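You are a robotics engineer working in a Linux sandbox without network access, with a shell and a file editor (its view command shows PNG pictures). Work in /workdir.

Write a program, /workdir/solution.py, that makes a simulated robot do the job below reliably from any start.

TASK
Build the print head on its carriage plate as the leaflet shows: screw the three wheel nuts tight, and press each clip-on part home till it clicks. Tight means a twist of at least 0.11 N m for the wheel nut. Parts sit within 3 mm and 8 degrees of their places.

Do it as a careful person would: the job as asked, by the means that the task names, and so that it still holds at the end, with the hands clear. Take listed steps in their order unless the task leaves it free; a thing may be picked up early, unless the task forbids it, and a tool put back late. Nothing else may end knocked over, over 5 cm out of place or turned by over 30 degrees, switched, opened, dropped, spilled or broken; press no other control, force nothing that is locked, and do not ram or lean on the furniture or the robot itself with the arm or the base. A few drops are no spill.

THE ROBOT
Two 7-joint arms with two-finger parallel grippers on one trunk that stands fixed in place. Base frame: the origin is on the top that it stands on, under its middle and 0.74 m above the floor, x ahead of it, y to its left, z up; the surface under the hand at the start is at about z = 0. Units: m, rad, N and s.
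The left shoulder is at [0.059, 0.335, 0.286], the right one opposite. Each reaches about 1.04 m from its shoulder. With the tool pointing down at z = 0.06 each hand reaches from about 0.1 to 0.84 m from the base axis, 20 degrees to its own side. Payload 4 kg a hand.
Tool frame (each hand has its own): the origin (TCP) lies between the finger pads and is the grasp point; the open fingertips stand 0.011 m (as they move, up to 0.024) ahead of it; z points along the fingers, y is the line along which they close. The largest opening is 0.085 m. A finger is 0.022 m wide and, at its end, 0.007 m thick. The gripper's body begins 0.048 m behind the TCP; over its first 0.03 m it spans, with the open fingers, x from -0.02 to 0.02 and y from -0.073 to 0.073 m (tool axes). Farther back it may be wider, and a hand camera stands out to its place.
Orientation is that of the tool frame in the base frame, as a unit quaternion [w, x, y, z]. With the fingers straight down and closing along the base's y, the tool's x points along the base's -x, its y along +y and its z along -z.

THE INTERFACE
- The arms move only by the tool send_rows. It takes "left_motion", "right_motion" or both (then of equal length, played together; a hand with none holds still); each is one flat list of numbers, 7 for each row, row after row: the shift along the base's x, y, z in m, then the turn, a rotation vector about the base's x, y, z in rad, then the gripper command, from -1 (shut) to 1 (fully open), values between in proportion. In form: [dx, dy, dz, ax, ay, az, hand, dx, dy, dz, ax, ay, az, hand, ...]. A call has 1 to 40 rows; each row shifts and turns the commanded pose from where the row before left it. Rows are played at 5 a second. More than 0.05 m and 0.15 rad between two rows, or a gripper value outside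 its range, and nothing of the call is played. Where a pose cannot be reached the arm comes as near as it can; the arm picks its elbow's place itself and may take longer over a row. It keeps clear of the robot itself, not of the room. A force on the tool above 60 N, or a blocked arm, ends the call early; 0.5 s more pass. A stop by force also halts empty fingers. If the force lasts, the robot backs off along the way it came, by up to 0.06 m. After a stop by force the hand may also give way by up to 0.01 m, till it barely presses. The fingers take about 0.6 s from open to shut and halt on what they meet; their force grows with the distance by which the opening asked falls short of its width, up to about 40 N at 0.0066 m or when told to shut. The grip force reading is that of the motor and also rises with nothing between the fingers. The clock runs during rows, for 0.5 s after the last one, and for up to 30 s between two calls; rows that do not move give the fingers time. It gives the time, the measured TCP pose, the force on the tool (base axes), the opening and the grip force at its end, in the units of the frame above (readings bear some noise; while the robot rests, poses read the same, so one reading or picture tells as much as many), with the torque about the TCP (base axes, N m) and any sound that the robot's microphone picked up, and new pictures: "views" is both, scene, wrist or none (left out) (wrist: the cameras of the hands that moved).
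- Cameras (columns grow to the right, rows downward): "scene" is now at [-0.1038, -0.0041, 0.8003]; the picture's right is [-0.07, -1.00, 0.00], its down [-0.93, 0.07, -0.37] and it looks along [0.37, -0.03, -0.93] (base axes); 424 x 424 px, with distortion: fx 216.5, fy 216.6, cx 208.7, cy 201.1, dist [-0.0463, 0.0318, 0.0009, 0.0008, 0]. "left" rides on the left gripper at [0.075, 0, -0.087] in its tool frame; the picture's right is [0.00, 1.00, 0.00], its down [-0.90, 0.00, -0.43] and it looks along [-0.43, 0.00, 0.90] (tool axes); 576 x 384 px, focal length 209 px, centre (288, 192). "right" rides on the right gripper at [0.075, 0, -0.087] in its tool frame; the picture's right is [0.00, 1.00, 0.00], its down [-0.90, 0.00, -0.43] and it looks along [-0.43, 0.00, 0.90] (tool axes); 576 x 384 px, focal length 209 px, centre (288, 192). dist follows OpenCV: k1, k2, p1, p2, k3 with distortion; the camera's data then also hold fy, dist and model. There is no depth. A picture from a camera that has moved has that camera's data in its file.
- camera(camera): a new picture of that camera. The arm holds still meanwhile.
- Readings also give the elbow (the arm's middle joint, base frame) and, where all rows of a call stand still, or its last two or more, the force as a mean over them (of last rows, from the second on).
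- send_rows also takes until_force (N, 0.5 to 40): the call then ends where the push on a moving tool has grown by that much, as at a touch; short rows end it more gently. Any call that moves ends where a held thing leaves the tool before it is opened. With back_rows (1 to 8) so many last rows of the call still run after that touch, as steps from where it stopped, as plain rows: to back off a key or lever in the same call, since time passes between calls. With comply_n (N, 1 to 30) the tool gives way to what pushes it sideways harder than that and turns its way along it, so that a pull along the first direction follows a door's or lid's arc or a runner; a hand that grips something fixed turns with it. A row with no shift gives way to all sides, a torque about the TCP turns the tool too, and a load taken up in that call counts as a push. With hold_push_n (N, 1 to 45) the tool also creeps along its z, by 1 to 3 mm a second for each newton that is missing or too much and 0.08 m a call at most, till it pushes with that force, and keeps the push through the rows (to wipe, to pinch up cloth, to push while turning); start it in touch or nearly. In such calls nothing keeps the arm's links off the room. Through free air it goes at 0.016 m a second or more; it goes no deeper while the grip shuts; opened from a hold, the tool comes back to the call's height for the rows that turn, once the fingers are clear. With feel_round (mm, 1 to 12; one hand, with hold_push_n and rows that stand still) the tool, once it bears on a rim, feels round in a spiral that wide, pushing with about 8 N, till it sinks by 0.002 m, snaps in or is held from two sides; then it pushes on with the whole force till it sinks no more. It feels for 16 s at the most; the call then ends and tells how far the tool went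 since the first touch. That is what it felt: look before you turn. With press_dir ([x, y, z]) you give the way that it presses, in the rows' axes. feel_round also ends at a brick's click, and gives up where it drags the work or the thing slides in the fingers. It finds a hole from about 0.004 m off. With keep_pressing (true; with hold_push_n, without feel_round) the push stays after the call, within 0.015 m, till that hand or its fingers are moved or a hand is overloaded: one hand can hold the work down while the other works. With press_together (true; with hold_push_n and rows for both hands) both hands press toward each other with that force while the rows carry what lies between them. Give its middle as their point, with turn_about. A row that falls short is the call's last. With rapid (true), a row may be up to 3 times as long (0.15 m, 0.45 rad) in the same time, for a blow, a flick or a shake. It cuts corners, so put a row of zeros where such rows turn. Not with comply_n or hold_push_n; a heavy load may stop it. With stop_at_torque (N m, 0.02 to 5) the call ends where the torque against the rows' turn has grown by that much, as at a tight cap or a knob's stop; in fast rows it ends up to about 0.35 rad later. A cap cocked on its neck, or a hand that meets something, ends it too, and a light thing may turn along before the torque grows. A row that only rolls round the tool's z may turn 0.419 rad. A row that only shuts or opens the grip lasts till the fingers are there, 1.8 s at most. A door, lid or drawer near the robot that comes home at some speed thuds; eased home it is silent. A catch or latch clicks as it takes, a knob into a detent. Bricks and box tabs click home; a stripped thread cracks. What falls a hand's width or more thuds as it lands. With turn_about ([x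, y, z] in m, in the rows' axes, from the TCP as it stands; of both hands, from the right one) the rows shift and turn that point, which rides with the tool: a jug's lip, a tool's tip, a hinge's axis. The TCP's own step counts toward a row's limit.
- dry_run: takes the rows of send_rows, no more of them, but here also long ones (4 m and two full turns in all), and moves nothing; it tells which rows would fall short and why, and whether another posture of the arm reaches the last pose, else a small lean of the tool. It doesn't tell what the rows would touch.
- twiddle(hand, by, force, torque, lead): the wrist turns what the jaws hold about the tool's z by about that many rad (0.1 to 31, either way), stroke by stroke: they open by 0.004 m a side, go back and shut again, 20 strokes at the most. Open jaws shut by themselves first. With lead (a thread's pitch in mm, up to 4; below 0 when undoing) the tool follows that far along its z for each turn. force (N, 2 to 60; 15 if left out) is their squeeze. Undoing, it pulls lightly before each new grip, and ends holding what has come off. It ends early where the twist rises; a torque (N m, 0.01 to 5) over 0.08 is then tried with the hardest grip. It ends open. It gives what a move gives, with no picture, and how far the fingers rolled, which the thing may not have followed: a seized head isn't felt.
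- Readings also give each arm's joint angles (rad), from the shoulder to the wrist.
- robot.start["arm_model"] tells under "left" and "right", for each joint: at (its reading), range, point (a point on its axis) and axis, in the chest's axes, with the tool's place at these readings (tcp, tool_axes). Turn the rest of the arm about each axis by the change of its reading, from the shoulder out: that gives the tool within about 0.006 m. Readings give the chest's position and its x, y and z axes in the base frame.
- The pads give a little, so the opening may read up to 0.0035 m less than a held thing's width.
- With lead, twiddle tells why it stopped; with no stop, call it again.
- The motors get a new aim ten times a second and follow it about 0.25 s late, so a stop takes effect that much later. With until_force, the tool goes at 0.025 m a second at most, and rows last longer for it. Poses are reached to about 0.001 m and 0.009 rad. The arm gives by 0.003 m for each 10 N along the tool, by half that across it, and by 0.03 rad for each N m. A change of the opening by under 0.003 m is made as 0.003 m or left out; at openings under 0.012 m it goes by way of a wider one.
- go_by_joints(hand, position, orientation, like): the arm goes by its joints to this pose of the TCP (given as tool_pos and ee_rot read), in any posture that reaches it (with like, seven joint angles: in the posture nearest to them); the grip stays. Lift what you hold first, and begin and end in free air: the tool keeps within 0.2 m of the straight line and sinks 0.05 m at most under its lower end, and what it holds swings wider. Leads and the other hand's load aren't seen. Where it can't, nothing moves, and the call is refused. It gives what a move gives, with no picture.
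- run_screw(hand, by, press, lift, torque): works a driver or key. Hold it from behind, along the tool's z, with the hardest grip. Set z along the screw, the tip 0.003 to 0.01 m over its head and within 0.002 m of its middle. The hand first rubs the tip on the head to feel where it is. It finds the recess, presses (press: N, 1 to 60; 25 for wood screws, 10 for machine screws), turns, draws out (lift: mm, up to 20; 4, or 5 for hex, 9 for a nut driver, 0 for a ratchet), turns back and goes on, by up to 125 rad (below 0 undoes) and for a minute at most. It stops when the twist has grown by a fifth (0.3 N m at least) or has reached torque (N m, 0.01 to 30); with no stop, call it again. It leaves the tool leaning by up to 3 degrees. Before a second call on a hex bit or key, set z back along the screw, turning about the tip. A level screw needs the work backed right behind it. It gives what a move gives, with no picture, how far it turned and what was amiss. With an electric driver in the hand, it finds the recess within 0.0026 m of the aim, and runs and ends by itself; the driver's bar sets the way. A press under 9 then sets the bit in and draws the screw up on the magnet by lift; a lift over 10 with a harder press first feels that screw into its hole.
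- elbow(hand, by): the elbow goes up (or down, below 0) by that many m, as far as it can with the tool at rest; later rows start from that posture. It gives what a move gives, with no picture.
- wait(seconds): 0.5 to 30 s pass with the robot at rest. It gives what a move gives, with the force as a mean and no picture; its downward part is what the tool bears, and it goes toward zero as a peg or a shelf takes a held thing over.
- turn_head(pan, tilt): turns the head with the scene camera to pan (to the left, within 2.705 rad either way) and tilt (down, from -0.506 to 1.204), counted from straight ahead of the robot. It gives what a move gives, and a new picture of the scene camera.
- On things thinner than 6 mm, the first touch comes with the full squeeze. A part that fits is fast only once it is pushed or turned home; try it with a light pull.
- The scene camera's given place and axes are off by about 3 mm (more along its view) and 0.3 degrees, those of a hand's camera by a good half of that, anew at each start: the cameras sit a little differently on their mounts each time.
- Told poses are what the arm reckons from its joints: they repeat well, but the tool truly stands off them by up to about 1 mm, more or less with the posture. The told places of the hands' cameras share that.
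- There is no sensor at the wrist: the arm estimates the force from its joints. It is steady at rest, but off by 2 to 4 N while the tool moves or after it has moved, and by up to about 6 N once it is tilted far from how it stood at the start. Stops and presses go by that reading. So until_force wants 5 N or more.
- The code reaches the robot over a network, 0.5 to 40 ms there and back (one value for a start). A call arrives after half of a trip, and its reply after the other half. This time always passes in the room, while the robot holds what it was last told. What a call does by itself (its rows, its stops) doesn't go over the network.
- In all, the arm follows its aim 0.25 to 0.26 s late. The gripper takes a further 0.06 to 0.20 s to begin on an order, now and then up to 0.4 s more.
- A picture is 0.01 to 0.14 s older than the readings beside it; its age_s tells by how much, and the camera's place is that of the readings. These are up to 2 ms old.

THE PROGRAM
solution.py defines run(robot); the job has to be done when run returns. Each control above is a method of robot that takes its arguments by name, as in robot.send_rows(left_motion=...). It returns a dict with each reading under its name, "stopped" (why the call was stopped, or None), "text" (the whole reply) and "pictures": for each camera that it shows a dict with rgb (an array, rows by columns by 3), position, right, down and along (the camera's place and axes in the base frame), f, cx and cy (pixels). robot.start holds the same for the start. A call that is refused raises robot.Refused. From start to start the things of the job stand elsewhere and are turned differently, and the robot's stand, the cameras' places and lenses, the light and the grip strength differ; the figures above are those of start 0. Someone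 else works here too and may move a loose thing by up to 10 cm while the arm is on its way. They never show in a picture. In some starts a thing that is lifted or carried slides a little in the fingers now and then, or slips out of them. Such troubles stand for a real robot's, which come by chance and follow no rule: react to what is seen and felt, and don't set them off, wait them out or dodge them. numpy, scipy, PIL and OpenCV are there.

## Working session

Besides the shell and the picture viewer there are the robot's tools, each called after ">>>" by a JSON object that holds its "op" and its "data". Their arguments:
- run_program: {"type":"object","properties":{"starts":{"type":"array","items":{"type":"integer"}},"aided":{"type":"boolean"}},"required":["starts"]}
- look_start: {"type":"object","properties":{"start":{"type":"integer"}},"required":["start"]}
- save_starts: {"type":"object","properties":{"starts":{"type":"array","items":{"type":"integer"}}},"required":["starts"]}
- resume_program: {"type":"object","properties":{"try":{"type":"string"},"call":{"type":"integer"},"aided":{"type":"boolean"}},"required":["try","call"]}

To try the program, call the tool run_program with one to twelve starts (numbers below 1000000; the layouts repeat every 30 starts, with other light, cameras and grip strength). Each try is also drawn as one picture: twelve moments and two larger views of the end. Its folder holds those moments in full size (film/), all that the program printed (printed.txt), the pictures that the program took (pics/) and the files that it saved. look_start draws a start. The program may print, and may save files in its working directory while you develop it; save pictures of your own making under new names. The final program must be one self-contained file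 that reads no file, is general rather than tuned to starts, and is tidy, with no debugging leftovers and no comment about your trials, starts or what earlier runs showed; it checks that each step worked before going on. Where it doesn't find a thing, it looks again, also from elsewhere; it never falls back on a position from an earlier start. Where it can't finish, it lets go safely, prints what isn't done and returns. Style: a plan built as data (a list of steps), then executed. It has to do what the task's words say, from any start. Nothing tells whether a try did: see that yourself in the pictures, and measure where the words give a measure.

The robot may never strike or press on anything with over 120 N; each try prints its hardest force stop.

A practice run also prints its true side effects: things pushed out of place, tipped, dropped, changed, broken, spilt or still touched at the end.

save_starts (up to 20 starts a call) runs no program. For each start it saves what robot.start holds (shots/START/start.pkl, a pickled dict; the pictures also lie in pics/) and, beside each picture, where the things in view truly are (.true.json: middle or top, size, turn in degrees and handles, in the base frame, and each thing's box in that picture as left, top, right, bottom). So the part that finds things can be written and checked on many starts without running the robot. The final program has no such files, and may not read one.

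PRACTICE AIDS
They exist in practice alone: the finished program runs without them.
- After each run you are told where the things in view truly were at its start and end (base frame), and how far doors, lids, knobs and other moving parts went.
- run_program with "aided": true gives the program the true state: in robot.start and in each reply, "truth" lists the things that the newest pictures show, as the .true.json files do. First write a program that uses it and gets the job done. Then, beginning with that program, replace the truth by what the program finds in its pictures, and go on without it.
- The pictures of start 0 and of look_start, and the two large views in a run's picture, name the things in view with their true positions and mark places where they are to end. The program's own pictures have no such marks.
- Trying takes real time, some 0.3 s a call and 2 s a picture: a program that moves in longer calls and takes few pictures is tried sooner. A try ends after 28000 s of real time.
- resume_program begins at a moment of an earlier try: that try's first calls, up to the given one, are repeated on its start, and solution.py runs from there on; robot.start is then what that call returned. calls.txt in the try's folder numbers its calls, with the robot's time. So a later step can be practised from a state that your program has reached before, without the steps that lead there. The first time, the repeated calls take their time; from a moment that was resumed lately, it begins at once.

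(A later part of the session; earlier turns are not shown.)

```bash
cd /workdir; cat src/e_arm.py
```

```text
# ---------------------------------------------------------------- the arms

DOWN = pose(rotation=np.diag([-1.0, 1.0, -1.0]))
WIDEST = 0.085
HEADROOM = 0.072        # hands and what they hold travel this high, over everything on the board
GIVE = 0.38 * MM        # how far the arm yields along the tool for each newton
OUT_OF_REACH = "out of reach"


def pointing_down(x, y, z, yaw):
    """The tool upright; its camera stands on the side that the yaw points away from."""
    return shift(x, y, z) @ spin(z=yaw) @ DOWN


class Chain:
    """Kinematics of one arm, kept to postures with the elbow straight up."""

    def __init__(self, model, chest):
        self.rest = np.array(model["at"])
        self.points, self.axes = np.array(model["point"]) + chest, unit(np.array(model["axis"]))
        self.low, self.high = np.array(model["range"]).T
        rotation = Rotation.from_matrix(np.array(model["tool_axes"]).T).as_matrix()
        self.tool = pose(np.array(model["tcp"]) + chest, rotation)
        self.shoulder = self.points[1]
        self.wrist_length = (self.tool[:3, 3] - self.points[5]) @ self.tool[:3, 2]

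    def forward(self, joints):
        """The tool's pose, and a point and the direction of each joint's axis."""
        rotation, offset, points, axes = np.eye(3), np.zeros(3), [], []
        for point, axis, step in zip(self.points, self.axes, turn(self.axes * (joints - self.rest)[:, None])):
            points.append(rotation @ point + offset)
            axes.append(rotation @ axis)
            rotation, offset = rotation @ step, offset + rotation @ (point - step @ point)
        return pose(offset, rotation) @ self.tool, np.array(points), np.array(axes)

    def bearing(self, tool):
        wrist = tool[:3, 3] - self.wrist_length * tool[:3, 2] - self.shoulder
        return np.arctan2(wrist[1], wrist[0])

    def _settle(self, tool, joints):
        for _ in range(25):
            reached, points, axes = self.forward(joints)
            miss = np.r_[tool[:3, 3] - reached[:3, 3], 0.3 * turn_of(tool @ inverse(reached)), -0.3 * joints[2]]
            if np.abs(miss).max() < 5e-4:
                return wrap(joints)
            slopes = np.vstack([np.cross(axes, reached[:3, 3] - points).T, 0.3 * axes.T, 0.3 * np.eye(7)[2]])
            step = np.linalg.solve(slopes.T @ slopes + 1e-4 * np.eye(7), slopes.T @ miss)
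            joints = joints + step / max(1, np.abs(step).max() / 0.6)
        return None

    def solve(self, tool, margin=0.04):
        """Joint angles for a pose of the tool, or None."""
        joints = np.array([self.bearing(tool) * self.axes[0, 2], 0.6, 0, 1.8, 0, 0.8, 0])
        reached = self.forward(joints)[0]
        axes = reached[:3, :3].T @ tool[:3, :3]
        roll = np.arctan2(axes[1, 0] - axes[0, 1], axes[0, 0] + axes[1, 1])
        joints[6] = roll * np.sign(self.axes[6] @ self.tool[:3, 2])
        joints = self._settle(tool, joints)
        if joints is not None and abs(joints[4]) > np.pi / 2:
            joints = wrap(joints * [1, 1, 1, 1, 1, -1, 1] + np.pi * np.array([0, 0, 0, 0, 1, 0, 1]))
        if joints is None or (joints < self.low + margin).any() or (joints > self.high - margin).any():
            return None
        return joints


class Arm:
    """One arm with its gripper and camera."""

    def __init__(self, robot, side):
        self.robot, self.side, self.reply = robot, side, robot.start
        models, chest = robot.start["arm_model"], np.array(robot.start["chest position"])
        self.chain = Chain(models[side], chest)
        self.sign = np.sign(self.chain.shoulder[1])
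        columns = [chest + model["point"][0] for model in models.values()] + [chest]
        self.feet = [pose(column * (1 - UP)) for column in columns]
        self.park = pointing_down(0.37, 0.42 * self.sign, 0.18, np.pi)
        self.aim, self.asked, self.clicks = self.tool, WIDEST, 0
        self.load = np.zeros((0, 3))    # the corners of what it holds, in the tool's frame
        self.trim = np.eye(4)           # how its camera sits on the mount
        self.middles = [0.0]            # the y at which its camera has seen the middle between the pads
        self.board = None               # the board's frame, as this arm reckons it
        self.table_colour = None

    def reading(self, name):
        return np.array(self.reply[f"{self.side}_{name}"])

    @property
    def tool(self):
        w, x, y, z = self.reading("ee_rot")
        return pose(self.reading("tool_pos"), Rotation.from_quat([x, y, z, w]).as_matrix())

    @property
    def opening(self):
        return float(self.reading("grip_width"))

    @property
    def push(self):
        return self.reading("ft_force")[2]

    @property
    def corners(self):
        """Those of the hand and its load, in the tool's frame."""
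        return np.vstack([hand_solid(0, True).corners, hand_solid(85).corners, self.load])

    @property
    def elbow_lean(self):
        return abs(self.reading("joint angles")[2])

    @property
    def is_parked(self):
        return self.is_at(self.park, 0.02, 0.2)

    def is_at(self, goal, distance=3 * MM, angle=0.05):
        miss = twist_between(goal, self.tool)
        return norm(miss[:3]) < distance and norm(miss[3:]) < angle

    def call(self, control, **arguments):
        """Uses one of the robot's controls; tells why it stopped early, or None."""
        self.reply = getattr(self.robot, control)(**arguments)
        self.aim = self.tool
        self.clicks += self.reply["text"].count("snap")
        return self.reply["stopped"] or (OUT_OF_REACH if OUT_OF_REACH in self.reply["text"] else None)

    def send(self, steps, **options):
        rows = np.c_[steps, np.full(len(steps), 2 * self.asked / WIDEST - 1)]
        return self.call("send_rows", **{f"{self.side}_motion": rows.ravel().tolist()}, **options)

    def look(self):
        return View(self.robot.camera(camera=self.side)["pictures"][self.side], self)

    def follow(self, path, opening=None, pace=0.04, **options):
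        """Sends the tool through the poses; tells why it stopped early, or None.

        Rows count from the commanded pose, which `aim` keeps track of. The next move makes up for a large
        miss; small ones come from friction in the joints, and are mostly left alone.
        """
        self.asked = self.asked if opening is None else min(opening, WIDEST)
        steps = []
        for start, end in zip([self.aim, *path], path):
            step = np.r_[end[:3, 3] - start[:3, 3], turn_of(end @ inverse(start))]
            count = max(1, int(np.ceil(max(norm(step[:3]) / pace, norm(step[3:]) / 0.145))))
            steps += [step / count] * count
        for first in range(0, len(steps), 40):
            stopped = self.send(steps[first:first + 40], **options)
            if stopped:
                return stopped
        miss = twist_between(path[-1], self.tool).reshape(2, 3)
        trust = 1 - 0.8 * np.minimum(1, np.array([MM, 0.012]) / (norm(miss) + 1e-9))
        self.aim = twisted(path[-1], (trust[:, None] * miss).ravel() * (self.push < 6))
        return None

    def grip(self, opening):
        self.follow([self.aim], opening)

    def touch(self, depth):
        """Goes down till it meets something, by the depth at most."""
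        if not self.follow([shift(z=-depth) @ self.aim], pace=3 * MM, until_force=8):
            self.ease()

    def press(self, force, stages):
        """From a touch, presses down in stages till something clicks or the force is reached."""
        clicks = self.clicks
        for _ in range(stages):
            lacking = min(force - self.push, 25)
            if self.clicks > clicks or lacking < 3 or self.follow([shift(z=-GIVE * lacking) @ self.aim], pace=3 * MM):
                break
        self.ease()

    def ease(self):
        """Takes the load off the tool."""
        self.follow([shift(z=self.tool[2, 3] - self.aim[2, 3]) @ self.aim], pace=6 * MM)

    def lower(self, goal):
        """Comes down to the goal, the last of the way upright, ready to stop at a touch; tells whether it got there."""
        for force in (8, 10):
            over = [shift(z=0.02) @ goal] * bool(self.aim[2, 3] > goal[2, 3] + 0.025)
            if not self.follow([*over, goal], pace=5 * MM, until_force=force) or self.is_at(goal):
                break
        return self.is_at(goal)

    def raised(self, tool):
        """The pose, moved up and away from the robot's columns till the hand and its load are clear."""
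        move = UP * max(0, HEADROOM - apply(tool, self.corners)[:, 2].min())
        for foot in self.feet:
            out = (tool[:3, 3] - foot[:3, 3]) * (1 - UP)
            move = move + unit(out) * max(0, 0.115 - norm(out))
        return pose(move) @ tool

    def freed(self, tool):
        """The raised pose, drawn back from the leaflet as well."""
        tool = self.raised(tool)
        if self.board is None:
            return tool
        too_far = behind_leaflet(self.board, apply(tool, self.corners)).max() + 0.012
        return pose(-self.board[:3, 1] * max(0, too_far)) @ tool

    def route(self, start, goal):
        """Poses from start to goal on a straight line, turning as the joints would."""
        first, last = self.reading("joint angles"), self.chain.solve(goal)
        if last is None:
            return [goal]
        count = np.ceil(max(1, norm(goal[:3, 3] - start[:3, 3]) / 0.035, np.abs(last - first).max() / 0.1))
        path = []
        for share in np.arange(1, count) / count:
            swung = self.chain.forward(first + share * (last - first))[0]
            step = pose(start[:3, 3] + share * (goal[:3, 3] - start[:3, 3]), swung[:3, :3])
            out = (step[:3, 3] - self.chain.wrist_length * step[:3, 2] - self.chain.shoulder)[:2]
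            step[:2, 3] += unit(out) * max(0, min(0.29, norm(out) + 0.6 * min(share, 1 - share)) - norm(out))
            step[:3, :3] = turn((self.chain.bearing(step) - self.chain.bearing(swung)) * UP) @ step[:3, :3]
            path.append(self.freed(step))
        return path + [goal]

    def rise(self):
        """Goes up till it is clear, at first straight. Empty fingers that come off a part may stop it once."""
        for _ in range(1 if len(self.load) else 2):
            top = self.raised(self.aim)
            height = top[2, 3] - self.aim[2, 3]
            stopped = self.follow([shift(z=min(height, 0.019)) @ self.aim, top], pace=0.02) if height > 3 * MM else None
        return stopped

    def travel(self, goal, opening=None):
        """Goes straight up, across and, if the goal is low, straight down to it."""
        above = self.freed(goal)
        return self.rise() or self.follow([*self.route(self.aim, above), above, goal], opening)

    def swing_home(self):
        """Goes to its parking place by the joints, which also sets the elbow straight up."""
        x, y, z, w = Rotation.from_matrix(self.park[:3, :3]).as_quat().tolist()
        try:
            self.call("go_by_joints", hand=self.side, position=self.park[:3, 3].tolist(), orientation=[w, x, y, z],
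                      like=self.chain.solve(self.park).tolist())
        except self.robot.Refused:
            self.travel(self.park)

    def go_home(self):
        stopped = None if self.is_parked else self.travel(self.park)
        if stopped == OUT_OF_REACH or self.elbow_lean > 0.5:
            self.swing_home()
```

```bash
cd /workdir; cat src/f_grasp.py; cat dev/log.py
```

```text
# ---------------------------------------------------------------- choosing how to take a part

FIXTURES = np.vstack([BOARD.cloud[BOARD.cloud[:, 2] > -3.5 * MM], PLATE.cloud])
ROBOT_SKIN = MM * np.vstack([circle(58 if z < 180 else 85, z) for z in range(0, 400, 12)])
QUARTER_TURN = 12       # the cost of each one that a part still lacks to be upright
LEANS = np.radians(np.arange(-60, 61, 7.5))
# Ways to vary a grip, with their costs: along the pads, deeper, and by how much wider the fingers come down.
VARIANTS = sorted(((slide / 7) ** 2 + cost + (wider < 12), MM * slide, MM * deeper, MM * wider)
                  for slide in (0, 4, -4, 7.5, -7.5, 11, -11) for wider in (12, 6)
                  for deeper, cost in ((0, 0), (3, 0.6), (-1.2, 0.5), (-2.5, 1.5)))


def side_up(frame):
    return int(np.argmax(np.dot(SIDES, frame[2, :3])))


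def stands(kind, up):
    """Whether the part stays lying with that side up."""
    corners = kind.shape.corners - kind.shape.cloud.mean(0)
    heights = corners @ up
    feet = corners[heights < heights.min() + 1.2 * MM]
    return not kind.turns or all((feet @ side).max() > -0.15 * heights.min() for side in SIDES if side @ up == 0)


@lru_cache(maxsize=None)
def turns_to_upright(kind):
    """For each side that may be up, how many quarter turns about its handles set the part upright."""
    axes = [handle.axis for handle in kind.handles] + [SIDES[2]] * (kind.turns in (0, 4))
    counts = np.array([0 if up[2] > 0 or up[2] and kind.two_sided else 9 for up in SIDES])
    for _, start, end in product(range(3), range(6), range(6)):
        if any(abs(axis @ np.cross(SIDES[start], SIDES[end])) > 0.5 for axis in axes) and (
                counts[end] == 0 or stands(kind, SIDES[end])):
            counts[start] = min(counts[start], counts[end] + 1)
    return counts


@dataclass
class Grasp:
    arm: Arm
    part: Part
    handle: Handle
    tool: np.ndarray
    hold: np.ndarray            # the part's frame in the tool's
    opening: float
    lying: np.ndarray           # how it will lie when it is set down; None if it goes straight to its seat
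    cost: float

    @property
    def direct(self):
        return self.lying is None


class Surroundings:
    """What a hand has to keep clear of."""

    def __init__(self, board, arms, parts):
        self.board, self.arms = board, arms
        self.cloud = np.vstack([apply(board, FIXTURES), *(apply(part.frame, part.kind.shape.cloud) for part in parts),
                                *(apply(foot, ROBOT_SKIN) for foot in arms[0].feet)])

    def room(self, tool, openings):
        """The least gap around the hand at these openings, or some gap below zero. Heights are known best, so the
        ground counts as farther."""
        hands = [hand_solid(round(opening / MM), True) for opening in openings]
        for sparseness in (37, 7, 1):
            local = apply(inverse(tool), self.cloud[::sparseness])
            local = local[(np.abs(local[:, :2]) < 0.11).all(1) & (local[:, 2] < 0.04)]
            gap = min(hand.gaps(local).min(initial=1) for hand in hands)
            if gap < 0:
                return gap
        corners = apply(tool, np.vstack([hand.corners for hand in hands]))
        return min(gap, (corners[:, 2] - ground(self.board, corners)).min() * 3,
                   -behind_leaflet(self.board, corners).max() - 2 * MM,
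                   0.56 - np.abs(apply(inverse(self.board), corners)[:, 0]).max())

    def strain(self, arm, tool):
        """How awkward the pose is for the arm; infinite if it is out of reach or too near the rest of the robot."""
        joints = arm.chain.solve(tool)
        if joints is None:
            return np.inf
        _, points, _ = arm.chain.forward(joints)
        limb = np.vstack([np.linspace(points[3], points[5], 8), np.linspace(points[5], tool[:3, 3], 4)[1:3]])[:, :2]
        other, = (other for other in self.arms if other is not arm)
        posts = [(arm.feet[-1][:2, 3], 0.105), (other.chain.shoulder[:2], 0.15), (other.park[:2, 3], 0.18)]
        gap = min(norm(limb - post).min() - keep for post, keep in posts)
        if gap < 0:
            return np.inf
        behind = limb[:, 0].min() < 0.03        # the way there leads close past the head's column
        return 60 * max(0, 0.04 - gap) + 6 * max(0, 0.35 - joints[5]) + 6 * max(0, abs(joints[6]) - 2.7) + 6 * behind


def roll_of(arm, tool):
    """About how far the arm's last joint is turned from its middle."""
    across = tool[:3, 1]
    return wrap(np.arctan2(across[1], across[0]) + np.pi / 2 - arm.chain.bearing(tool))


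def fall_of(kind, lying, hold, opening):
    """From how high a held part has to be let go, lying like that, for the hand to keep off the ground."""
    hand = apply(lying @ inverse(hold), hand_solid(round(opening / MM), True).corners)
    return max(0, apply(lying, kind.shape.corners)[:, 2].min() + MM - hand[:, 2].min())


# A way to bring the fingers round a part: the frame that the part has once they are shut, the tool with its
# TCP at the handle, and how the part will lie when it is set down (None if it goes straight to its seat).
Approach = namedtuple("Approach", "cost handle frame tool lying")


def equivalents(part):
    count = part.kind.turns or 24
    return [part.frame @ spin(z=2 * np.pi * k / count) for k in range(count)]


def direct_approaches(part):
    handle = part.kind.handles[0]
    if part.frame[2, 2] > np.cos(np.radians(2.5)):
        for frame, across in product(equivalents(part), (handle.axis, -handle.axis)):
            yield Approach(0, handle, frame, frame @ pose(handle.point, np.c_[np.cross(UP, across), across, -UP]), None)


def other_approaches(part, board):
    """Those that only move the part, or turn it a quarter turn nearer to upright. The fingers may come a little
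    askew and square it up as they shut."""
    kind, counts = part.kind, turns_to_upright(part.kind)
    askew = (0, 0.28, -0.28) if kind.turns else (0,)
    for frame, (index, handle), side, yaw in product(equivalents(part), enumerate(kind.handles), (1, -1), askew):
        frame = turned_about(frame, apply(frame, handle.point), turn(yaw * UP))
        across = side * frame[:3, :3] @ handle.axis
        twice = side < 0 and kind.turns != 1 and not handle.axis[2]
        if twice or abs(across[2]) > (0.6 if kind.turns or frame[2, 2] > 0.7 else 0.135):
            continue
        ahead = unit(across[2] * across - UP)
        tool = pose(apply(frame, handle.point), np.c_[np.cross(across, ahead), across, ahead])
        for quarters in (0, 1, -1):
            turned = pose(rotation=turn(quarters * np.pi / 2 * across)) @ frame
            left = counts[side_up(turned)]
            if quarters == 0 or left < counts[side_up(frame)] and (left == 0 or stands(kind, SIDES[side_up(turned)])):
                lying = laid_level(kind.shape, turned, board)
                for lean in LEANS[np.abs(LEANS + quarters * np.pi / 2) < 1.05]:
                    cost = QUARTER_TURN * left + index + 2 * abs(lean) + 10 * abs(yaw) + 8 * across[2] ** 2
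                    yield Approach(cost, handle, frame, tool @ spin(y=lean), lying)


def cheapest_grasp(part, approaches, seat, around, failures, limit):
    """The cheapest grasp from these approaches that is clear of everything and costs less than the limit, or None."""
    shape, options, best = part.kind.shape, [], None
    for arm in around.arms:
        present, idle = roll_of(arm, arm.aim), arm.is_parked
        for approach in approaches:
            tool, roll = approach.tool, roll_of(arm, approach.tool)
            seated = 0 if seat is None else roll_of(arm, seat @ inverse(approach.frame) @ tool)
            cost = approach.cost + 0.25 * (abs(roll - seated) + abs(roll - present)) + 0.3 * abs(seated)
            cost += 10 * max(0, -arm.sign * tool[1, 3]) + 0.7 * idle
            cost += sum(3 for other, failed in failures if other is arm and norm(failed[:3, 3] - tool[:3, 3]) < 0.04
                        and np.trace(failed[:3, :3].T @ tool[:3, :3]) > 2.88)
            options.append((cost, arm, approach))

    for cost, arm, (_, handle, frame, tool, lying) in sorted(options, key=lambda option: option[0]):
        middle = tool @ shift(z=handle.depth - fingertip(handle.width))
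        for stop in [middle, arm.freed(middle)] + ([] if seat is None else [seat @ inverse(frame) @ middle]):
            cost += around.strain(arm, stop) if cost < limit else 0
        for extra, slide, deeper, wider in VARIANTS:
            if cost + extra >= limit:
                break
            tool, openings = middle @ shift(x=slide, z=deeper), (handle.width + wider, handle.width + 2 * MM)
            hold = inverse(tool) @ frame
            fall = 0 if lying is None else fall_of(part.kind, lying, hold, handle.width)
            gaps = (hand_solid(round(opening / MM), True).gaps(apply(inverse(tool) @ there, shape.cloud)).min()
                    for opening, there in zip(openings, (part.frame, frame)))
            if fall > 7 * MM or abs(slide) > 8 * MM and not part.kind.turns or any(gap < 0.3 * MM for gap in gaps):
                continue
            room = around.room(tool, openings)
            total = cost + extra + max(0, 4 - room / MM) + 0.4 * fall / MM
            if room > MM and total < limit and (seat is None or around.room(seat @ inverse(hold), openings) > 0.5 * MM):
                best, limit = Grasp(arm, part, handle, tool, hold, openings[0], lying, total), total
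    return best


def best_grasp(part, seat, around, failures, detour):
    """The best way to take the part straight to the seat or, at the extra cost of a detour, to set it down where
    it lies better; None if there is neither."""
    approaches = [] if seat is None else list(direct_approaches(part))
    direct = cheapest_grasp(part, approaches, seat, around, failures, np.inf)
    if direct and direct.cost <= detour:
        return direct
    others = [approach._replace(cost=approach.cost + detour) for approach in other_approaches(part, around.board)]
    return cheapest_grasp(part, others, None, around, failures, direct.cost if direct else np.inf) or direct


def easy_to_right(part, around):
    lacking = turns_to_upright(part.kind)[side_up(part.frame)]
    return lacking == 0 or bool(cheapest_grasp(part, list(other_approaches(part, around.board)), None, around, [],
                                               QUARTER_TURN * lacking - 4))


def landing(grasp, around):
    """The tool's pose for setting the held part down on a free spot of the board, or None."""
    arm, kind, options = grasp.arm, grasp.part.kind, []
    spots = apply(around.board, [(x, y, 0) for x in np.arange(-0.3, 0.31, 0.02) for y in np.arange(-0.06, 0.13, 0.02)])
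    low = around.cloud[around.cloud[:, 2] < 0.06][::2, :2]
    free = np.array([norm(low - spot[:2]).min() for spot in spots]) - kind.shape.radius
    costs = 150 * np.maximum(0, 0.04 - free) + 20 * np.abs(norm(spots[:, :2] - arm.chain.shoulder[:2]) - 0.39)
    costs += 10 * np.maximum(0, 0.1 - arm.sign * spots[:, 1])
    lying = grasp.tool @ grasp.hold if grasp.direct else grasp.lying
    fall = fall_of(kind, lying, grasp.hold, grasp.handle.width)
    for index, yaw in product(np.argsort(costs)[:10], np.radians(range(0, 360, 20))):
        frame = pose(spots[index], turn(yaw * UP) @ lying[:3, :3]) @ pose(-kind.shape.middle)
        frame = laid_level(kind.shape, frame, around.board)
        tool = shift(z=fall) @ frame @ inverse(grasp.hold)
        options.append((costs[index] + 0.4 * abs(roll_of(arm, tool) - roll_of(arm, arm.aim)), frame, tool))
    best, least = None, np.inf
    for cost, frame, tool in sorted(options, key=lambda option: option[0]):
        if cost < least and around.room(shift(z=3 * MM) @ tool, [grasp.opening]) > 4 * MM:
            cost += around.strain(arm, tool) + around.strain(arm, arm.freed(tool))
            cost += 5 * (cost < least and not easy_to_right(Part(kind, frame, 1.0), around))
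            best, least = (tool, cost) if cost < least else (best, least)
    return best


def viewpoints(arm, frame, point, distance, around):
    """Poses from which the arm's camera sees the point aslant, from as many of the frame's sides as it can.

    Where the hand can't stand upright, it leans or draws back."""
    axis = frame[:3, np.abs(frame[2, :3]).argmin()]
    tangent, found = unit(np.cross(UP, point - arm.chain.shoulder)), []
    tilts = [0 * tangent] + [lean * turn(np.radians(bearing) * UP) @ tangent
                             for lean in (0.3, 0.6, 0.85) for bearing in (0, 45, -45, 90, -90, 180)]
    for yaw in np.arctan2(axis[1], axis[0]) + np.pi / 2 * np.arange(4):
        for back, tilt, aside in product((0, 0.08), tilts, (0, 0.4, -0.4)):
            facing = pose(point, turn(tilt) @ turn((yaw + aside) * UP)) @ DOWN
            tool = arm.freed(facing @ shift(x=0.025, z=-distance - back))
            if around.strain(arm, tool) < 2 and around.room(tool, [WIDEST]) > 0.01:
                found.append(tool)
                break
    found.sort(key=lambda tool: roll_of(arm, tool))
    return found if roll_of(arm, arm.aim) < 0 else found[::-1]


# ================= development logging (not part of the final file)
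import pickle,time,traceback,resource
np.set_printoptions(precision=2,suppress=True,linewidth=220)
NAMES={'spacer':'wheel spacer','wheel':'carriage wheel','nut':'wheel nut','saddle':'hot end saddle','hot end':'hot end','clamp':'hot end clamp','shroud':'fan shroud','fan':'hot end fan','guard':'fan guard','blower':'part blower','probe':'bed probe','belt grip':'belt grip'}
class D: f=None; calls=[]; t=0; truth=[]; notes=[]; fitter=None
def log(*a): print(f'[{len(D.calls)} {D.t:.0f}s c{time.process_time():.0f}]',*a,file=D.f,flush=True)
def show(T): return np.r_[T[:3,3]/MM,np.degrees(turn_of(T))]
class Proxy:
    def __init__(s,r): s.r=r; s.start=r.start; s.Refused=r.Refused
    def __getattr__(s,n):
        def f(**k):
            try: o=getattr(s.r,n)(**k)
            except s.Refused as e: D.calls.append((n,k,str(e))); log('REFUSED',n,e); raise
            d={a:b for a,b in o.items() if a!='pictures'}; d['pictures']={c:{a:b for a,b in p.items() if a!='rgb'} for c,p in o.get('pictures',{}).items()}
            D.calls.append((n,k,d)); D.t=o.get('time_s',D.t)
            if o.get('truth'): D.truth=o['truth']
            x=[l for l in o['text'].split('\n') if l and not l.startswith(('left_','right_','time_s','chest','head','truth','pictures','stopped: None'))]
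            x=' | '.join(l for l in x if 'joints allow' not in l and 'changed by as much as was asked' not in l)
            if n!='camera' and x and x!='heard: snap': log('   ~',n,x[:330])
            return o
        return f
def vs_truth(p):
    ts=[t for t in D.truth if t['name']==NAMES[p.kind.name]]
    if not ts: return ''
    t=min(ts,key=lambda t:norm(p.place-t['centre'])); e=wrap(np.radians(t['yaw']-np.degrees(np.arctan2(p.frame[1,0],p.frame[0,0])))*p.kind.turns)/max(p.kind.turns,1)
    return f"| truth off {(p.place-t['centre'])/MM} yaw {np.degrees(e):.0f} tilt {t['tilt']}"
def dpart(p): return f"{p.kind.name} {p.place/MM} up {p.frame[2,:3]} score {p.score:.2f}"+' PROPPED'*p.fallen
def dgrasp(g):
    h=apply(g.hold,g.handle.point)
    return f"{g.arm.side} {'direct' if g.direct else 'DETOUR up->'+str(g.lying[2,:3])} cost {g.cost:.1f} lean {np.degrees(np.arccos(min(1,-g.tool[2,2])))*np.sign(-g.tool[2,0]):.0f} slide {h[0]/MM:.1f} depth {(fingertip(g.handle.width)-h[2])/MM:.1f} w {g.handle.width/MM:.0f} open {g.opening/MM:.0f}"
def hook(cls,name,after=None,before=None):
    old=getattr(cls,name) if cls else globals()[name]
    def new(*a,**k):
        if before: before(*a,**k)
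        r=old(*a,**k)
        if after: after(r,*a,**k)
        return r
    if cls: setattr(cls,name,new)
    else: globals()[name]=new
def note(x): D.notes.append(x); log('!!',x)
hook(Fitter,'carry_out',before=lambda s,st:(setattr(D,'fitter',s),log('=====',len(s.done),st.kind.name)))
hook(Bench,'set_up',after=lambda r,s:[log('board',a.side,show(a.board),'trim',show(a.trim)) for a in s.arms]+[log('found',dpart(p)) for p in s.loose]+[note('missing '+k.name) for k in SEARCH_ORDER if s.missing(k)])
hook(Bench,'look_for',before=lambda s,k,*a:log('look_for',k.name),after=lambda r,s,k,*a:log('  now',[dpart(p) for p in s.loose if p.kind is k]))
hook(Bench,'survey',before=lambda s,t:log('survey',t))
hook(Bench,'look_around',after=lambda r,*a:log('looked around',len(r)))
hook(Bench,'examine',after=lambda r,s,p,a,t:log('examined',dpart(r),'moved',round(norm(r.place-p.place)/MM,1),vs_truth(r)))
hook(Fitter,'take',before=lambda s,g:log('take',dgrasp(g)),after=lambda r,s,g:log('  width',g.arm.opening,'joints',g.arm.reading('joint angles')))
hook(Fitter,'set_down',before=lambda s:log('set down'),after=lambda r,s:log('  at',dpart(s.loose[-1])))
def _hold(r,s,v,g):
    sh=g.part.kind.shape; F=v.tool@r
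    log('  hold',(r-g.hold)[:3,3]/MM,'y',round(apply(r,g.handle.point)[1]/MM,2),'agree %.2f/%d'%agreement([v],sh,F),'like %.2f'%likeness(v,g.part.kind,F)[0])
hook(Fitter,'hold_in',after=_hold)
hook(Fitter,'line_up',after=lambda r,s,g,st:note('slid '+st.kind.name) if r is None else (log('  seat',show(inverse(seat_of(st,g.arm.board))@r)),setattr(D,'goal',r@inverse(g.hold))))
def _rel(a): return f"rel {(a.tool[:3,3]-D.goal[:3,3])/MM} F {a.reading('ft_force')} clicks {a.clicks} w {a.opening}"
hook(Arm,'touch',after=lambda r,a,d:log('  touch',_rel(a)))
hook(Arm,'press',after=lambda r,a,f,n:log('  press',f,'peak',D.calls[-2][2][a.side+'_ft_force'][2],_rel(a)))
hook(Arm,'lower',after=lambda r,a,g:log('  lower',r,(a.tool[:3,3]-g[:3,3])/MM,'turn',np.degrees(twist_between(g,a.tool)[3:])))
hook(Arm,'travel',after=lambda r,a,g,o=None:None if a.is_at(g) else log('  !travel off',a.side,show(g)[:3],(a.tool[:3,3]-g[:3,3])/MM,np.degrees(twist_between(g,a.tool)[3:]),a.reading('joint angles')))
hook(Arm,'swing_home',before=lambda a:log('swing',a.side,a.reading('joint angles')))
hook(Fitter,'touch_top',after=lambda r,s,g,se,h:log('  touch_top',round(r,2)))
hook(Fitter,'mount',after=lambda r,s,g,st:None if r else note('no mount '+st.kind.name))
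hook(Fitter,'tighten',after=lambda r,s,g,se,h:log('  tightened',r,_rel(g.arm)))
hook(Setback,'__init__',before=lambda s,m:note(m))
_like=likeness
def likeness(v,k,F,reach=1):
    r=_like(v,k,F,reach); who=sys._getframe(1).f_code.co_name
    if who in('take','shows_on'): log('  %s look %.2f area %d'%(who,*r[:2]))
    return r
import sys
_run=run
def run(robot):
    D.f=open('log.txt','w'); t0=time.time()
    try: _run(Proxy(robot))
    except Exception: log(traceback.format_exc()); print('EXC',traceback.format_exc()[-300:])
    pickle.dump((dict(robot.start,pictures={}),D.calls),open('calls.pkl','wb'))
    print(f'sim {D.t:.0f}s real {time.time()-t0:.0f}s cpu {time.process_time():.0f}s rss {resource.getrusage(0).ru_maxrss//1024} calls {len(D.calls)}',D.notes)
```

View /workdir/runs/021_start76/film.png

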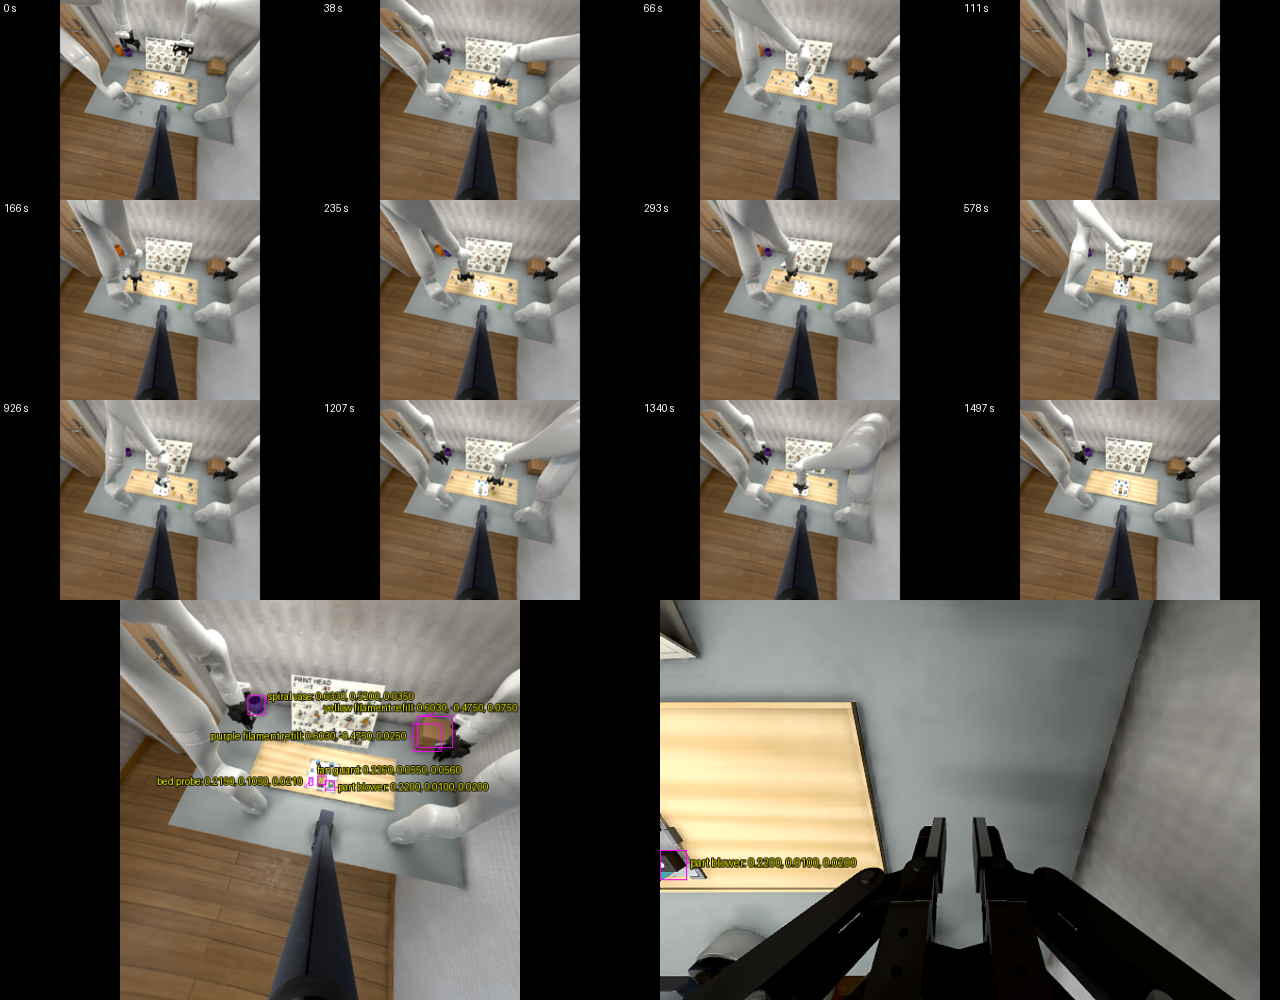

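```bash
cd /workdir; sed -n 195,240p runs/021_start76/log.txt | cut -c1-200; echo ......; sed -n 305,345p runs/021_start76/log.txt | cut -c1-200
```

```text
[272 964s c31]   take look 0.58 area 4913
[274 965s c31]   hold [0.04 0.17 0.03] y 0.17 agree 0.68/214 like 0.54
[275 966s c31]   width 0.0267 joints [ 0.36  0.33  0.3   2.31 -0.19  0.52 -0.89]
[277 974s c31]   hold [ 0.61 -0.25  0.01] y -0.08 agree 0.41/247 like 0.30
[277 974s c31]   seat [ 0.48 -0.82  0.   -0.   -0.    0.2 ]
[279 976s c31]   touch rel [0.67 0.45 5.  ] F [-1.1  1.3  3.8] clicks 0 w 0.0267
[281 978s c31]   press 25 peak 25.1 rel [0.17 0.45 4.9 ] F [-0.3  1.8  5.6] clicks 0 w 0.0267
[283 980s c31]   touch rel [-0.43  0.15  5.4 ] F [0.9 0.5 1.4] clicks 0 w 0.0267
[285 982s c31]   press 25 peak 23.7 rel [-0.53 -0.05  4.8 ] F [3.  1.4 2.2] clicks 0 w 0.0267
[287 984s c31]   touch rel [0.27 0.45 5.4 ] F [1.4 2.7 2. ] clicks 0 w 0.0267
[289 986s c31]   press 25 peak 24.3 rel [0.37 0.15 5.  ] F [0.8 4.7 2.8] clicks 0 w 0.0267
[291 988s c31]   touch rel [0.77 0.35 4.7 ] F [0.6 1.9 4.3] clicks 0 w 0.0267
[293 990s c31]   press 25 peak 22.7 rel [0.17 0.15 4.5 ] F [0.9 2.3 5.5] clicks 0 w 0.0267
[295 992s c31]   touch rel [-0.33 -0.05  4.9 ] F [-0.5  4.5  3.6] clicks 0 w 0.0267
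[297 994s c31]   press 25 peak 25.7 rel [-0.53 -0.15  4.7 ] F [0.6 4.9 3.7] clicks 0 w 0.0267
[299 996s c31]   touch rel [-1.83 -1.15  5.  ] F [-0.9  1.5  3.1] clicks 0 w 0.0267
[301 998s c31]   press 25 peak 26.4 rel [-1.63 -0.95  4.8 ] F [-1.1  1.3  3.4] clicks 0 w 0.0267
[303 1000s c31]   touch rel [1.07 0.65 2.4 ] F [-0.8  0.5  3.2] clicks 0 w 0.0267
[305 1002s c31]   press 25 peak 25.9 rel [0.97 0.55 2.3 ] F [-1.   2.4  6.4] clicks 0 w 0.0267
[307 1004s c31]   touch rel [-2.33 -0.65  5.3 ] F [-1.  1.  2.] clicks 0 w 0.0267
[309 1006s c31]   press 25 peak 22.4 rel [-2.43 -0.95  4.8 ] F [-1.4  1.9  2.9] clicks 0 w 0.0267
[311 1008s c31]   touch rel [ 2.97 -0.05  5.3 ] F [-0.5  0.3  0. ] clicks 0 w 0.0267
[313 1010s c31]   press 25 peak 24.7 rel [ 2.17 -0.25  4.6 ] F [ 0.5  1.1 -0.7] clicks 0 w 0.0267
[314 1011s c31] !! no mount saddle
[314 1011s c31] set down
[316 1018s c31]   lower True [-0.51 -0.    1.02] turn [0.   0.25 0.11]
[318 1020s c31]   at saddle [347.32 294.45  24.8 ] up [-0.  0.  1.] score 0.30
[326 1034s c32] looked around 4
[326 1034s c35] examined saddle [349.15 294.28  24.69] up [ 0. -0.  1.] score 0.68 moved 1.8 | truth off [ 0.15 -0.72 -0.31] yaw -0 tilt 0
[326 1034s c35] take left direct cost 2.4 lean -0 slide -0.0 depth 3.0 w 27 open 39
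[329 1050s c35]   lower True [-0.43  0.1  -0.99] turn [-0.01 -0.02 -0.06]
[330 1050s c35]   take look 0.57 area 4944
[332 1051s c35]   hold [-0.25 -0.02  0.01] y -0.02 agree 0.63/236 like 0.54
[333 1053s c35]   width 0.0267 joints [-0.38  0.42 -0.63  2.28  0.46  0.56  1.55]
[335 1057s c35]   hold [-0.47 -0.27  0.03] y -0.28 agree 0.61/222 like 0.43
[335 1057s c35]   seat [ 0.09 -0.35  0.01 -0.   -0.    0.16]
[337 1059s c35]   touch rel [0.06 0.24 1.12] F [0.6 2.6 3.2] clicks 0 w 0.0267
[339 1061s c35]   press 25 peak 25.4 rel [-0.04 -0.16  1.22] F [0.8 1.7 2.9] clicks 0 w 0.0267
[343 1066s c35]   touch rel [ 1.36  0.14 10.82] F [1.7 1.3 2.3] clicks 0 w 0.0132
[343 1066s c35]   touch_top 0.26
[346 1070s c35]   press 54 peak 46.0 rel [1.66 0.14 9.12] F [ 1.1  2.5 10.4] clicks 1 w 0.0108
[347 1071s c35]    ~ send_rows stopped in row 3 (left hand): the held thing left the tool; the commanded pose is now the measured one
[348 1072s c35] ===== 10 hot end
[350 1074s c36] examined hot end [ 208.79 -156.81   20.05] up [-0.  0.  1.] score 0.52 moved 1.0 | truth off [ 0.79 -0.81  0.05] yaw 0 tilt 0
[350 1074s c36] take left direct cost 2.6 lean -0 slide -0.0 depth 3.0 w 22 open 34
[352 1081s c36]   lower True [ 0.43 -0.21 -0.47] turn [-0.13  0.2   0.05]
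......
[461 1265s c44]   press 25 peak 20.0 rel [-0.09  0.76  3.46] F [ 2.1 -0.6  2.9] clicks 3 w 0.0356
[463 1267s c44]   touch rel [-0.49 -0.24  3.46] F [ 0.4 -0.2  0.5] clicks 3 w 0.0356
[465 1270s c44]   press 25 peak 19.9 rel [-0.49 -0.34  3.36] F [ 1.6  1.5 -0.2] clicks 3 w 0.0356
[467 1272s c44]   touch rel [ 0.11 -0.34  3.46] F [ 0.1 -1.6 -0.4] clicks 3 w 0.0356
[469 1274s c44]   press 25 peak 19.7 rel [0.21 0.16 3.36] F [-0.2 -2.3  2.1] clicks 3 w 0.0356
[471 1276s c44]   touch rel [-0.09  0.86  7.76] F [-1.2 -0.1 -0.5] clicks 3 w 0.0356
[473 1278s c44]   press 25 peak 17.4 rel [-0.19  0.96  6.96] F [-0.8  0.  -0.4] clicks 3 w 0.0356
[475 1280s c44]   touch rel [ 0.41 -0.24  3.06] F [-1.  -1.2  1.2] clicks 3 w 0.0356
[477 1282s c44]   press 25 peak 20.0 rel [ 0.41 -0.24  2.86] F [-1.5 -0.3  3. ] clicks 3 w 0.0356
[479 1284s c44]   touch rel [-1.59 -0.74  8.16] F [ 2.  -0.9  0.5] clicks 3 w 0.0356
[481 1286s c44]   press 25 peak 16.4 rel [-1.89 -0.54  5.46] F [-0.2  0.1 -0.8] clicks 3 w 0.0356
[483 1288s c44]   touch rel [1.51 0.76 8.36] F [-1.9 -1.1  0.5] clicks 3 w 0.0356
[485 1291s c44]   press 25 peak 14.8 rel [1.01 0.66 6.06] F [-0.4 -1.5 -0.6] clicks 3 w 0.0356
[487 1293s c44]   touch rel [-2.69  0.16  6.46] F [-0.5 -0.4  1. ] clicks 3 w 0.0356
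[489 1295s c44]   press 25 peak 17.6 rel [-2.79 -0.24  4.76] F [-0.8  0.8  2.7] clicks 3 w 0.0356
[491 1297s c44]   touch rel [ 2.81 -1.04  6.46] F [ 0.5 -1.9  0.8] clicks 3 w 0.0356
[493 1299s c44]   press 25 peak 19.4 rel [ 3.01 -0.54  5.36] F [ 0.9 -1.5  2. ] clicks 3 w 0.0356
[494 1300s c44] !! no mount guard
[494 1300s c44] set down
[496 1306s c44]   lower True [-0.11 -0.11 -0.19] turn [0.25 0.02 0.01]
[498 1308s c44]   at guard [ 368.16 -105.66   13.35] up [ 0. -0.  1.] score 0.30
[506 1322s c45] looked around 4
[506 1322s c45] examined guard [ 368.07 -104.97   13.16] up [-0.  0.  1.] score 1.01 moved 0.7 | truth off [ 0.07 -0.97 -0.84] yaw 0 tilt 0
[506 1322s c45] take right direct cost 0.8 lean 0 slide 0.0 depth 2.5 w 36 open 48
[508 1331s c45]   lower True [ 0.52 -0.24 -0.59] turn [-0.02 -0.1   0.12]
[509 1331s c45]   take look 0.51 area 3457
[511 1332s c46]   hold [ 0.2   0.12 -0.01] y 0.12 agree 0.78/112 like 0.46
[512 1334s c46]   width 0.0356 joints [ 0.95  0.5   0.44  2.04 -0.34  0.68 -0.98]
[514 1336s c46]   hold [-0.24  0.54  0.  ] y 0.66 agree 0.86/127 like 0.56
[514 1336s c46]   seat [ 0.52 -0.13 -0.   -0.   -0.    0.01]
[516 1338s c46]   touch rel [0.18 0.04 0.76] F [ 0.5 -0.3  2.3] clicks 3 w 0.0356
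[518 1340s c46]   press 25 peak 18.8 rel [ 0.28 -0.16  0.76] F [-0.2  1.7  2.3] clicks 3 w 0.0356
[522 1345s c46]   touch rel [0.18 0.14 8.16] F [-0.4 -0.2  1.3] clicks 3 w 0.0216
[522 1345s c46]   touch_top 0.31
[525 1349s c46]   press 54 peak 38.8 rel [-0.02  0.04  7.06] F [-1.3  0.5  3. ] clicks 4 w 0.0183
[526 1350s c46]    ~ send_rows stopped in row 2 (right hand): the held thing left the tool; the commanded pose is now the measured one
[526 1350s c46] ===== 15 blower
[528 1356s c46] examined blower [ 354.16 -226.31   15.44] up [0. 0. 1.] score 0.68 moved 0.4 | truth off [-0.84 -1.31 -0.56] yaw 0 tilt 0
[528 1356s c46] take right direct cost 1.7 lean 0 slide 7.5 depth 3.0 w 30 open 42
[530 1360s c46]   lower True [ 0.17 -0.75  0.11] turn [-0.06  0.25  0.19]
[531 1360s c46]   take look 0.68 area 4195
```

```bash
cd /workdir; sed -n 165,262p runs/021_start78/log.txt | cut -c1-200
```

```text
[238 942s c26]   press 25 peak 17.1 rel [ 0.12  0.43 -0.06] F [0.1 1.4 0.4] clicks 1 w 0.0269
[240 944s c26] ===== 10 hot end
[243 952s c27] examined hot end [ 165.2  -110.49   11.04] up [-0.  0.  1.] score 0.55 moved 0.9 | truth off [ 0.2  -1.49  0.04] yaw -0 tilt 0
[243 952s c27] take left direct cost 2.6 lean 0 slide 0.0 depth 3.0 w 22 open 34
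[245 959s c27]   lower True [-0.22 -0.43  0.04] turn [-0.09 -0.06 -0.01]
[246 959s c28]   take look 0.48 area 2788
[248 960s c28]   hold [-0.25 -0.11  0.01] y -0.11 agree 0.72/265 like 0.48
[249 961s c28]   width 0.0221 joints [ 0.95  0.66 -0.58  1.77  0.46  0.85  0.15]
[251 967s c28]   hold [0.01 0.33 0.  ] y 0.22 agree 0.63/265 like 0.37
[251 967s c28]   seat [ 0.35 -1.01 -0.    0.   -0.    0.17]
[253 969s c28]   touch rel [ 1.09 -0.11 15.44] F [ 0.6  0.9 -0.8] clicks 0 w 0.0221
[255 972s c28]   touch rel [-1.21 -0.31 15.34] F [-1.7 -1.6  0.1] clicks 0 w 0.0221
[257 974s c28]   touch rel [ 1.19 -0.21 15.24] F [-2.7 -2.1  0.4] clicks 0 w 0.0221
[259 977s c28]   touch rel [-1.31  0.09 15.24] F [-1.8 -0.9 -0.3] clicks 0 w 0.0221
[261 979s c28]   touch rel [ 1.09 -0.01 15.14] F [-1.8  0.7 -1.1] clicks 0 w 0.0221
[263 982s c28]   touch rel [-1.81 -0.31 15.04] F [-0.1 -2.7 -0.3] clicks 0 w 0.0221
[265 984s c28]   touch rel [ 1.79  0.09 15.04] F [-2.5 -0.4  0.4] clicks 0 w 0.0221
[267 986s c28]   touch rel [-2.31  0.09 15.14] F [-2.2 -2.6 -0.2] clicks 0 w 0.0221
[269 989s c28]   touch rel [ 1.99  0.39 15.24] F [-0.6  0.6  1.3] clicks 0 w 0.0221
[270 990s c28] !! no mount hot end
[270 990s c28] set down
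[272 996s c28]   lower True [0.09 0.53 0.32] turn [-0.11 -0.04 -0.34]
[274 998s c28]   at hot end [397.83 165.88  20.06] up [ 0. -0.  1.] score 0.30
[282 1013s c28] looked around 4
[282 1013s c35] examined hot end [398.57 166.29  19.89] up [-0.  0.  1.] score 0.44 moved 0.9 | truth off [-0.43 -0.71 -0.11] yaw 0 tilt 0
[282 1013s c35] take left direct cost 0.7 lean -0 slide -0.0 depth 3.0 w 22 open 34
[284 1026s c35]   lower True [ 0.32  0.14 -0.01] turn [-0.18  0.16 -0.12]
[285 1026s c35]   take look 0.41 area 2704
[287 1027s c35]   hold [-0.22  0.14  0.  ] y 0.14 agree 0.56/223 like 0.43
[288 1028s c35]   width 0.0221 joints [ 0.48  0.45  0.06  2.04 -0.04  0.65 -0.95]
[290 1031s c35]   hold [-0.32 -0.51 -0.  ] y -0.37 agree 0.64/219 like 0.52
[290 1031s c35]   seat [ 0.02 -0.1  -0.   -0.   -0.    0.12]
[293 1035s c35]   touch rel [ 0.17  0.25 -0.17] F [-1.4 -0.1  5.9] clicks 0 w 0.0221
[296 1037s c35]   shows_on look 0.46 area 1669
[296 1037s c35] ===== 11 clamp
[305 1060s c35] looked around 4
[305 1060s c37] examined clamp [ 160.2  -268.78    5.43] up [0. 0. 1.] score 0.75 moved 0.3 | truth off [ 0.2   0.22 -0.57] yaw -0 tilt 0
[305 1060s c37] take right DETOUR up->[-0. -0.  1.] cost 7.2 lean 30 slide 4.0 depth 2.5 w 34 open 46
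[307 1071s c37]   lower True [ 0.31 -0.14 -0.16] turn [ 0.07  0.04 -0.24]
[308 1071s c37]   take look 0.28 area 1526
[310 1073s c37]   width 0.034 joints [ 0.7   0.45 -0.16  2.4   0.21  0.83 -0.01]
[310 1073s c37] set down
[312 1079s c37]   lower True [ 0.47  0.06 -0.15] turn [-0.19 -0.25 -0.17]
[314 1081s c37]   at clamp [ 399.12 -134.73   14.5 ] up [-0.  0.  1.] score 0.30
[322 1098s c37] looked around 4
[322 1098s c38] examined clamp [ 397.92 -135.15   14.36] up [0. 0. 1.] score 0.81 moved 1.3 | truth off [-0.08  0.85 -0.64] yaw 1 tilt 0
[322 1098s c38] take right direct cost 1.3 lean -0 slide -0.0 depth 2.5 w 34 open 46
[324 1108s c38]   lower True [ 0.48  0.65 -0.76] turn [-0.1  -0.04 -0.13]
[325 1108s c39]   take look 0.76 area 1506
[327 1110s c39]   hold [ 0.04 -0.    0.  ] y 0.0 agree 0.72/78 like 0.58
[328 1111s c39]   width 0.034 joints [ 0.46  0.5  -0.09  1.99  0.07  0.66  0.1 ]
[330 1114s c39]   hold [ 0.87 -0.    0.  ] y 0.0 agree 0.71/78 like 0.50
[330 1114s c39]   seat [ 0.12 -0.23 -0.   -0.    0.    0.06]
[332 1116s c39]   touch rel [0.42 0.34 6.47] F [-0.5 -0.6 -1.4] clicks 1 w 0.034
[334 1119s c39]   press 25 peak 18.3 rel [0.42 0.44 6.47] F [-0.6 -0.5 -1.5] clicks 1 w 0.034
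[336 1121s c39]   touch rel [ 1.02 -0.16  2.37] F [-0.8 -1.3 -1.1] clicks 1 w 0.034
[338 1123s c39]   press 25 peak 17.8 rel [0.92 0.04 2.27] F [ 0.5 -1.9  0.5] clicks 1 w 0.034
[340 1125s c39]   touch rel [-0.78  0.24  6.37] F [-0.8 -0.4 -2.8] clicks 1 w 0.034
[342 1127s c39]   press 25 peak 16.4 rel [-0.78 -0.76  6.17] F [-0.5 -0.4 -3.3] clicks 1 w 0.034
[344 1129s c39]   touch rel [-0.38 -1.16  6.47] F [-1.5 -0.3 -2. ] clicks 1 w 0.034
[346 1132s c39]   press 25 peak 17.9 rel [-0.38 -1.06  6.47] F [-1.4 -0.2 -2.1] clicks 1 w 0.034
[348 1133s c39]   touch rel [-0.38  1.34  6.27] F [-1.5 -0.3 -1. ] clicks 1 w 0.034
[350 1136s c39]   press 25 peak 18.7 rel [-0.38  1.44  6.27] F [-1.4 -0.4 -1.1] clicks 1 w 0.034
[352 1138s c39]   touch rel [ 2.02 -0.36  2.47] F [-1.9 -1.6 -0.6] clicks 1 w 0.034
[354 1140s c39]   press 25 peak 18.2 rel [ 2.02 -0.26  2.47] F [-2.3 -0.8  1.1] clicks 1 w 0.034
[356 1142s c39]   touch rel [-1.68 -0.26  6.27] F [-1.4 -2.5 -1.4] clicks 1 w 0.034
[358 1144s c39]   press 25 peak 18.5 rel [-1.58 -0.26  6.27] F [-1.7 -2.7 -1.6] clicks 1 w 0.034
[360 1146s c39]   touch rel [2.92 0.54 6.37] F [-1.6 -2.1 -2.1] clicks 1 w 0.034
[362 1149s c39]   press 25 peak 17.1 rel [ 2.82 -0.26  6.07] F [-0.9 -2.2 -2. ] clicks 1 w 0.034
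[364 1151s c39]   touch rel [-3.38  0.14  6.17] F [-0.8 -1.5 -1.4] clicks 1 w 0.034
[366 1153s c39]   press 25 peak 18.6 rel [-3.28  0.24  6.17] F [-0.6 -1.8 -1.3] clicks 1 w 0.034
[367 1154s c39] !! no mount clamp
[367 1154s c39] set down
[369 1159s c39]   lower True [ 0.43 -0.55  1.68] turn [-0.01 -0.12 -0.36]
[371 1162s c39]   at clamp [ 399.07 -135.22   14.5 ] up [-0.  0.  1.] score 0.30
[379 1178s c39] looked around 4
[379 1178s c40] examined clamp [ 397.15 -133.93   14.48] up [-0. -0.  1.] score 0.80 moved 2.3 | truth off [ 0.15  0.07 -0.52] yaw 0 tilt 0
[379 1178s c40] take right direct cost 0.7 lean 0 slide -0.0 depth 2.5 w 34 open 46
[381 1185s c40]   lower True [-0.44  0.52 -0.58] turn [-0.11  0.05 -0.05]
[382 1185s c40]   take look 0.51 area 1565
[384 1186s c40]   hold [-0.28  0.   -0.  ] y 0.0 agree 0.66/78 like 0.52
[385 1188s c40]   width 0.034 joints [ 0.05  0.6  -0.67  1.98  0.54  0.75  1.74]
[387 1190s c40]   hold [-0.  0. -0.] y 0.0 agree 0.72/78 like 0.58
[387 1190s c41]   seat [-0.23 -0.7  -0.    0.   -0.    0.05]
[389 1193s c41]   touch rel [-0.5  -0.26  0.58] F [-0.2 -2.   0.2] clicks 1 w 0.034
[391 1195s c41]   press 25 peak 20.5 rel [-0.1  -0.06  0.58] F [-0.5 -2.5  2.6] clicks 1 w 0.034
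[395 1200s c41]   touch rel [1.2  0.54 9.38] F [-1.9 -0.1  0.4] clicks 1 w 0.0197
[395 1200s c41]   touch_top 0.25
[398 1204s c41]    ~ send_rows stopped in row 3 (right hand): the held thing left the tool; the commanded pose is now the measured one
[398 1204s c41]   press 54 peak 36.3 rel [ 1.1  -0.36  8.18] F [-2.4 -0.7  0.5] clicks 2 w 0.0204
[399 1205s c41] ===== 12 shroud
[401 1210s c41] examined shroud [ 289.19 -195.82   27.65] up [0. 0. 1.] score 0.61 moved 0.1 | truth off [ 0.19  0.18 -0.35] yaw 0 tilt 0
[401 1210s c41] take right direct cost 1.1 lean 0 slide -0.0 depth 5.0 w 36 open 48
[403 1214s c41]   lower True [-0.5  -0.59  0.12] turn [ 0.15 -0.    0.14]
[404 1214s c41]   take look 0.42 area 4469
[406 1216s c41]   hold [-0.04  0.29  0.04] y 0.29 agree 0.61/332 like 0.36
[407 1217s c41]   width 0.036 joints [ 0.26  0.26 -0.31  2.33  0.14  0.57  0.52]
[409 1221s c41]   hold [ 0.03 -0.53  0.04] y -0.24 agree 0.52/332 like 0.27
```

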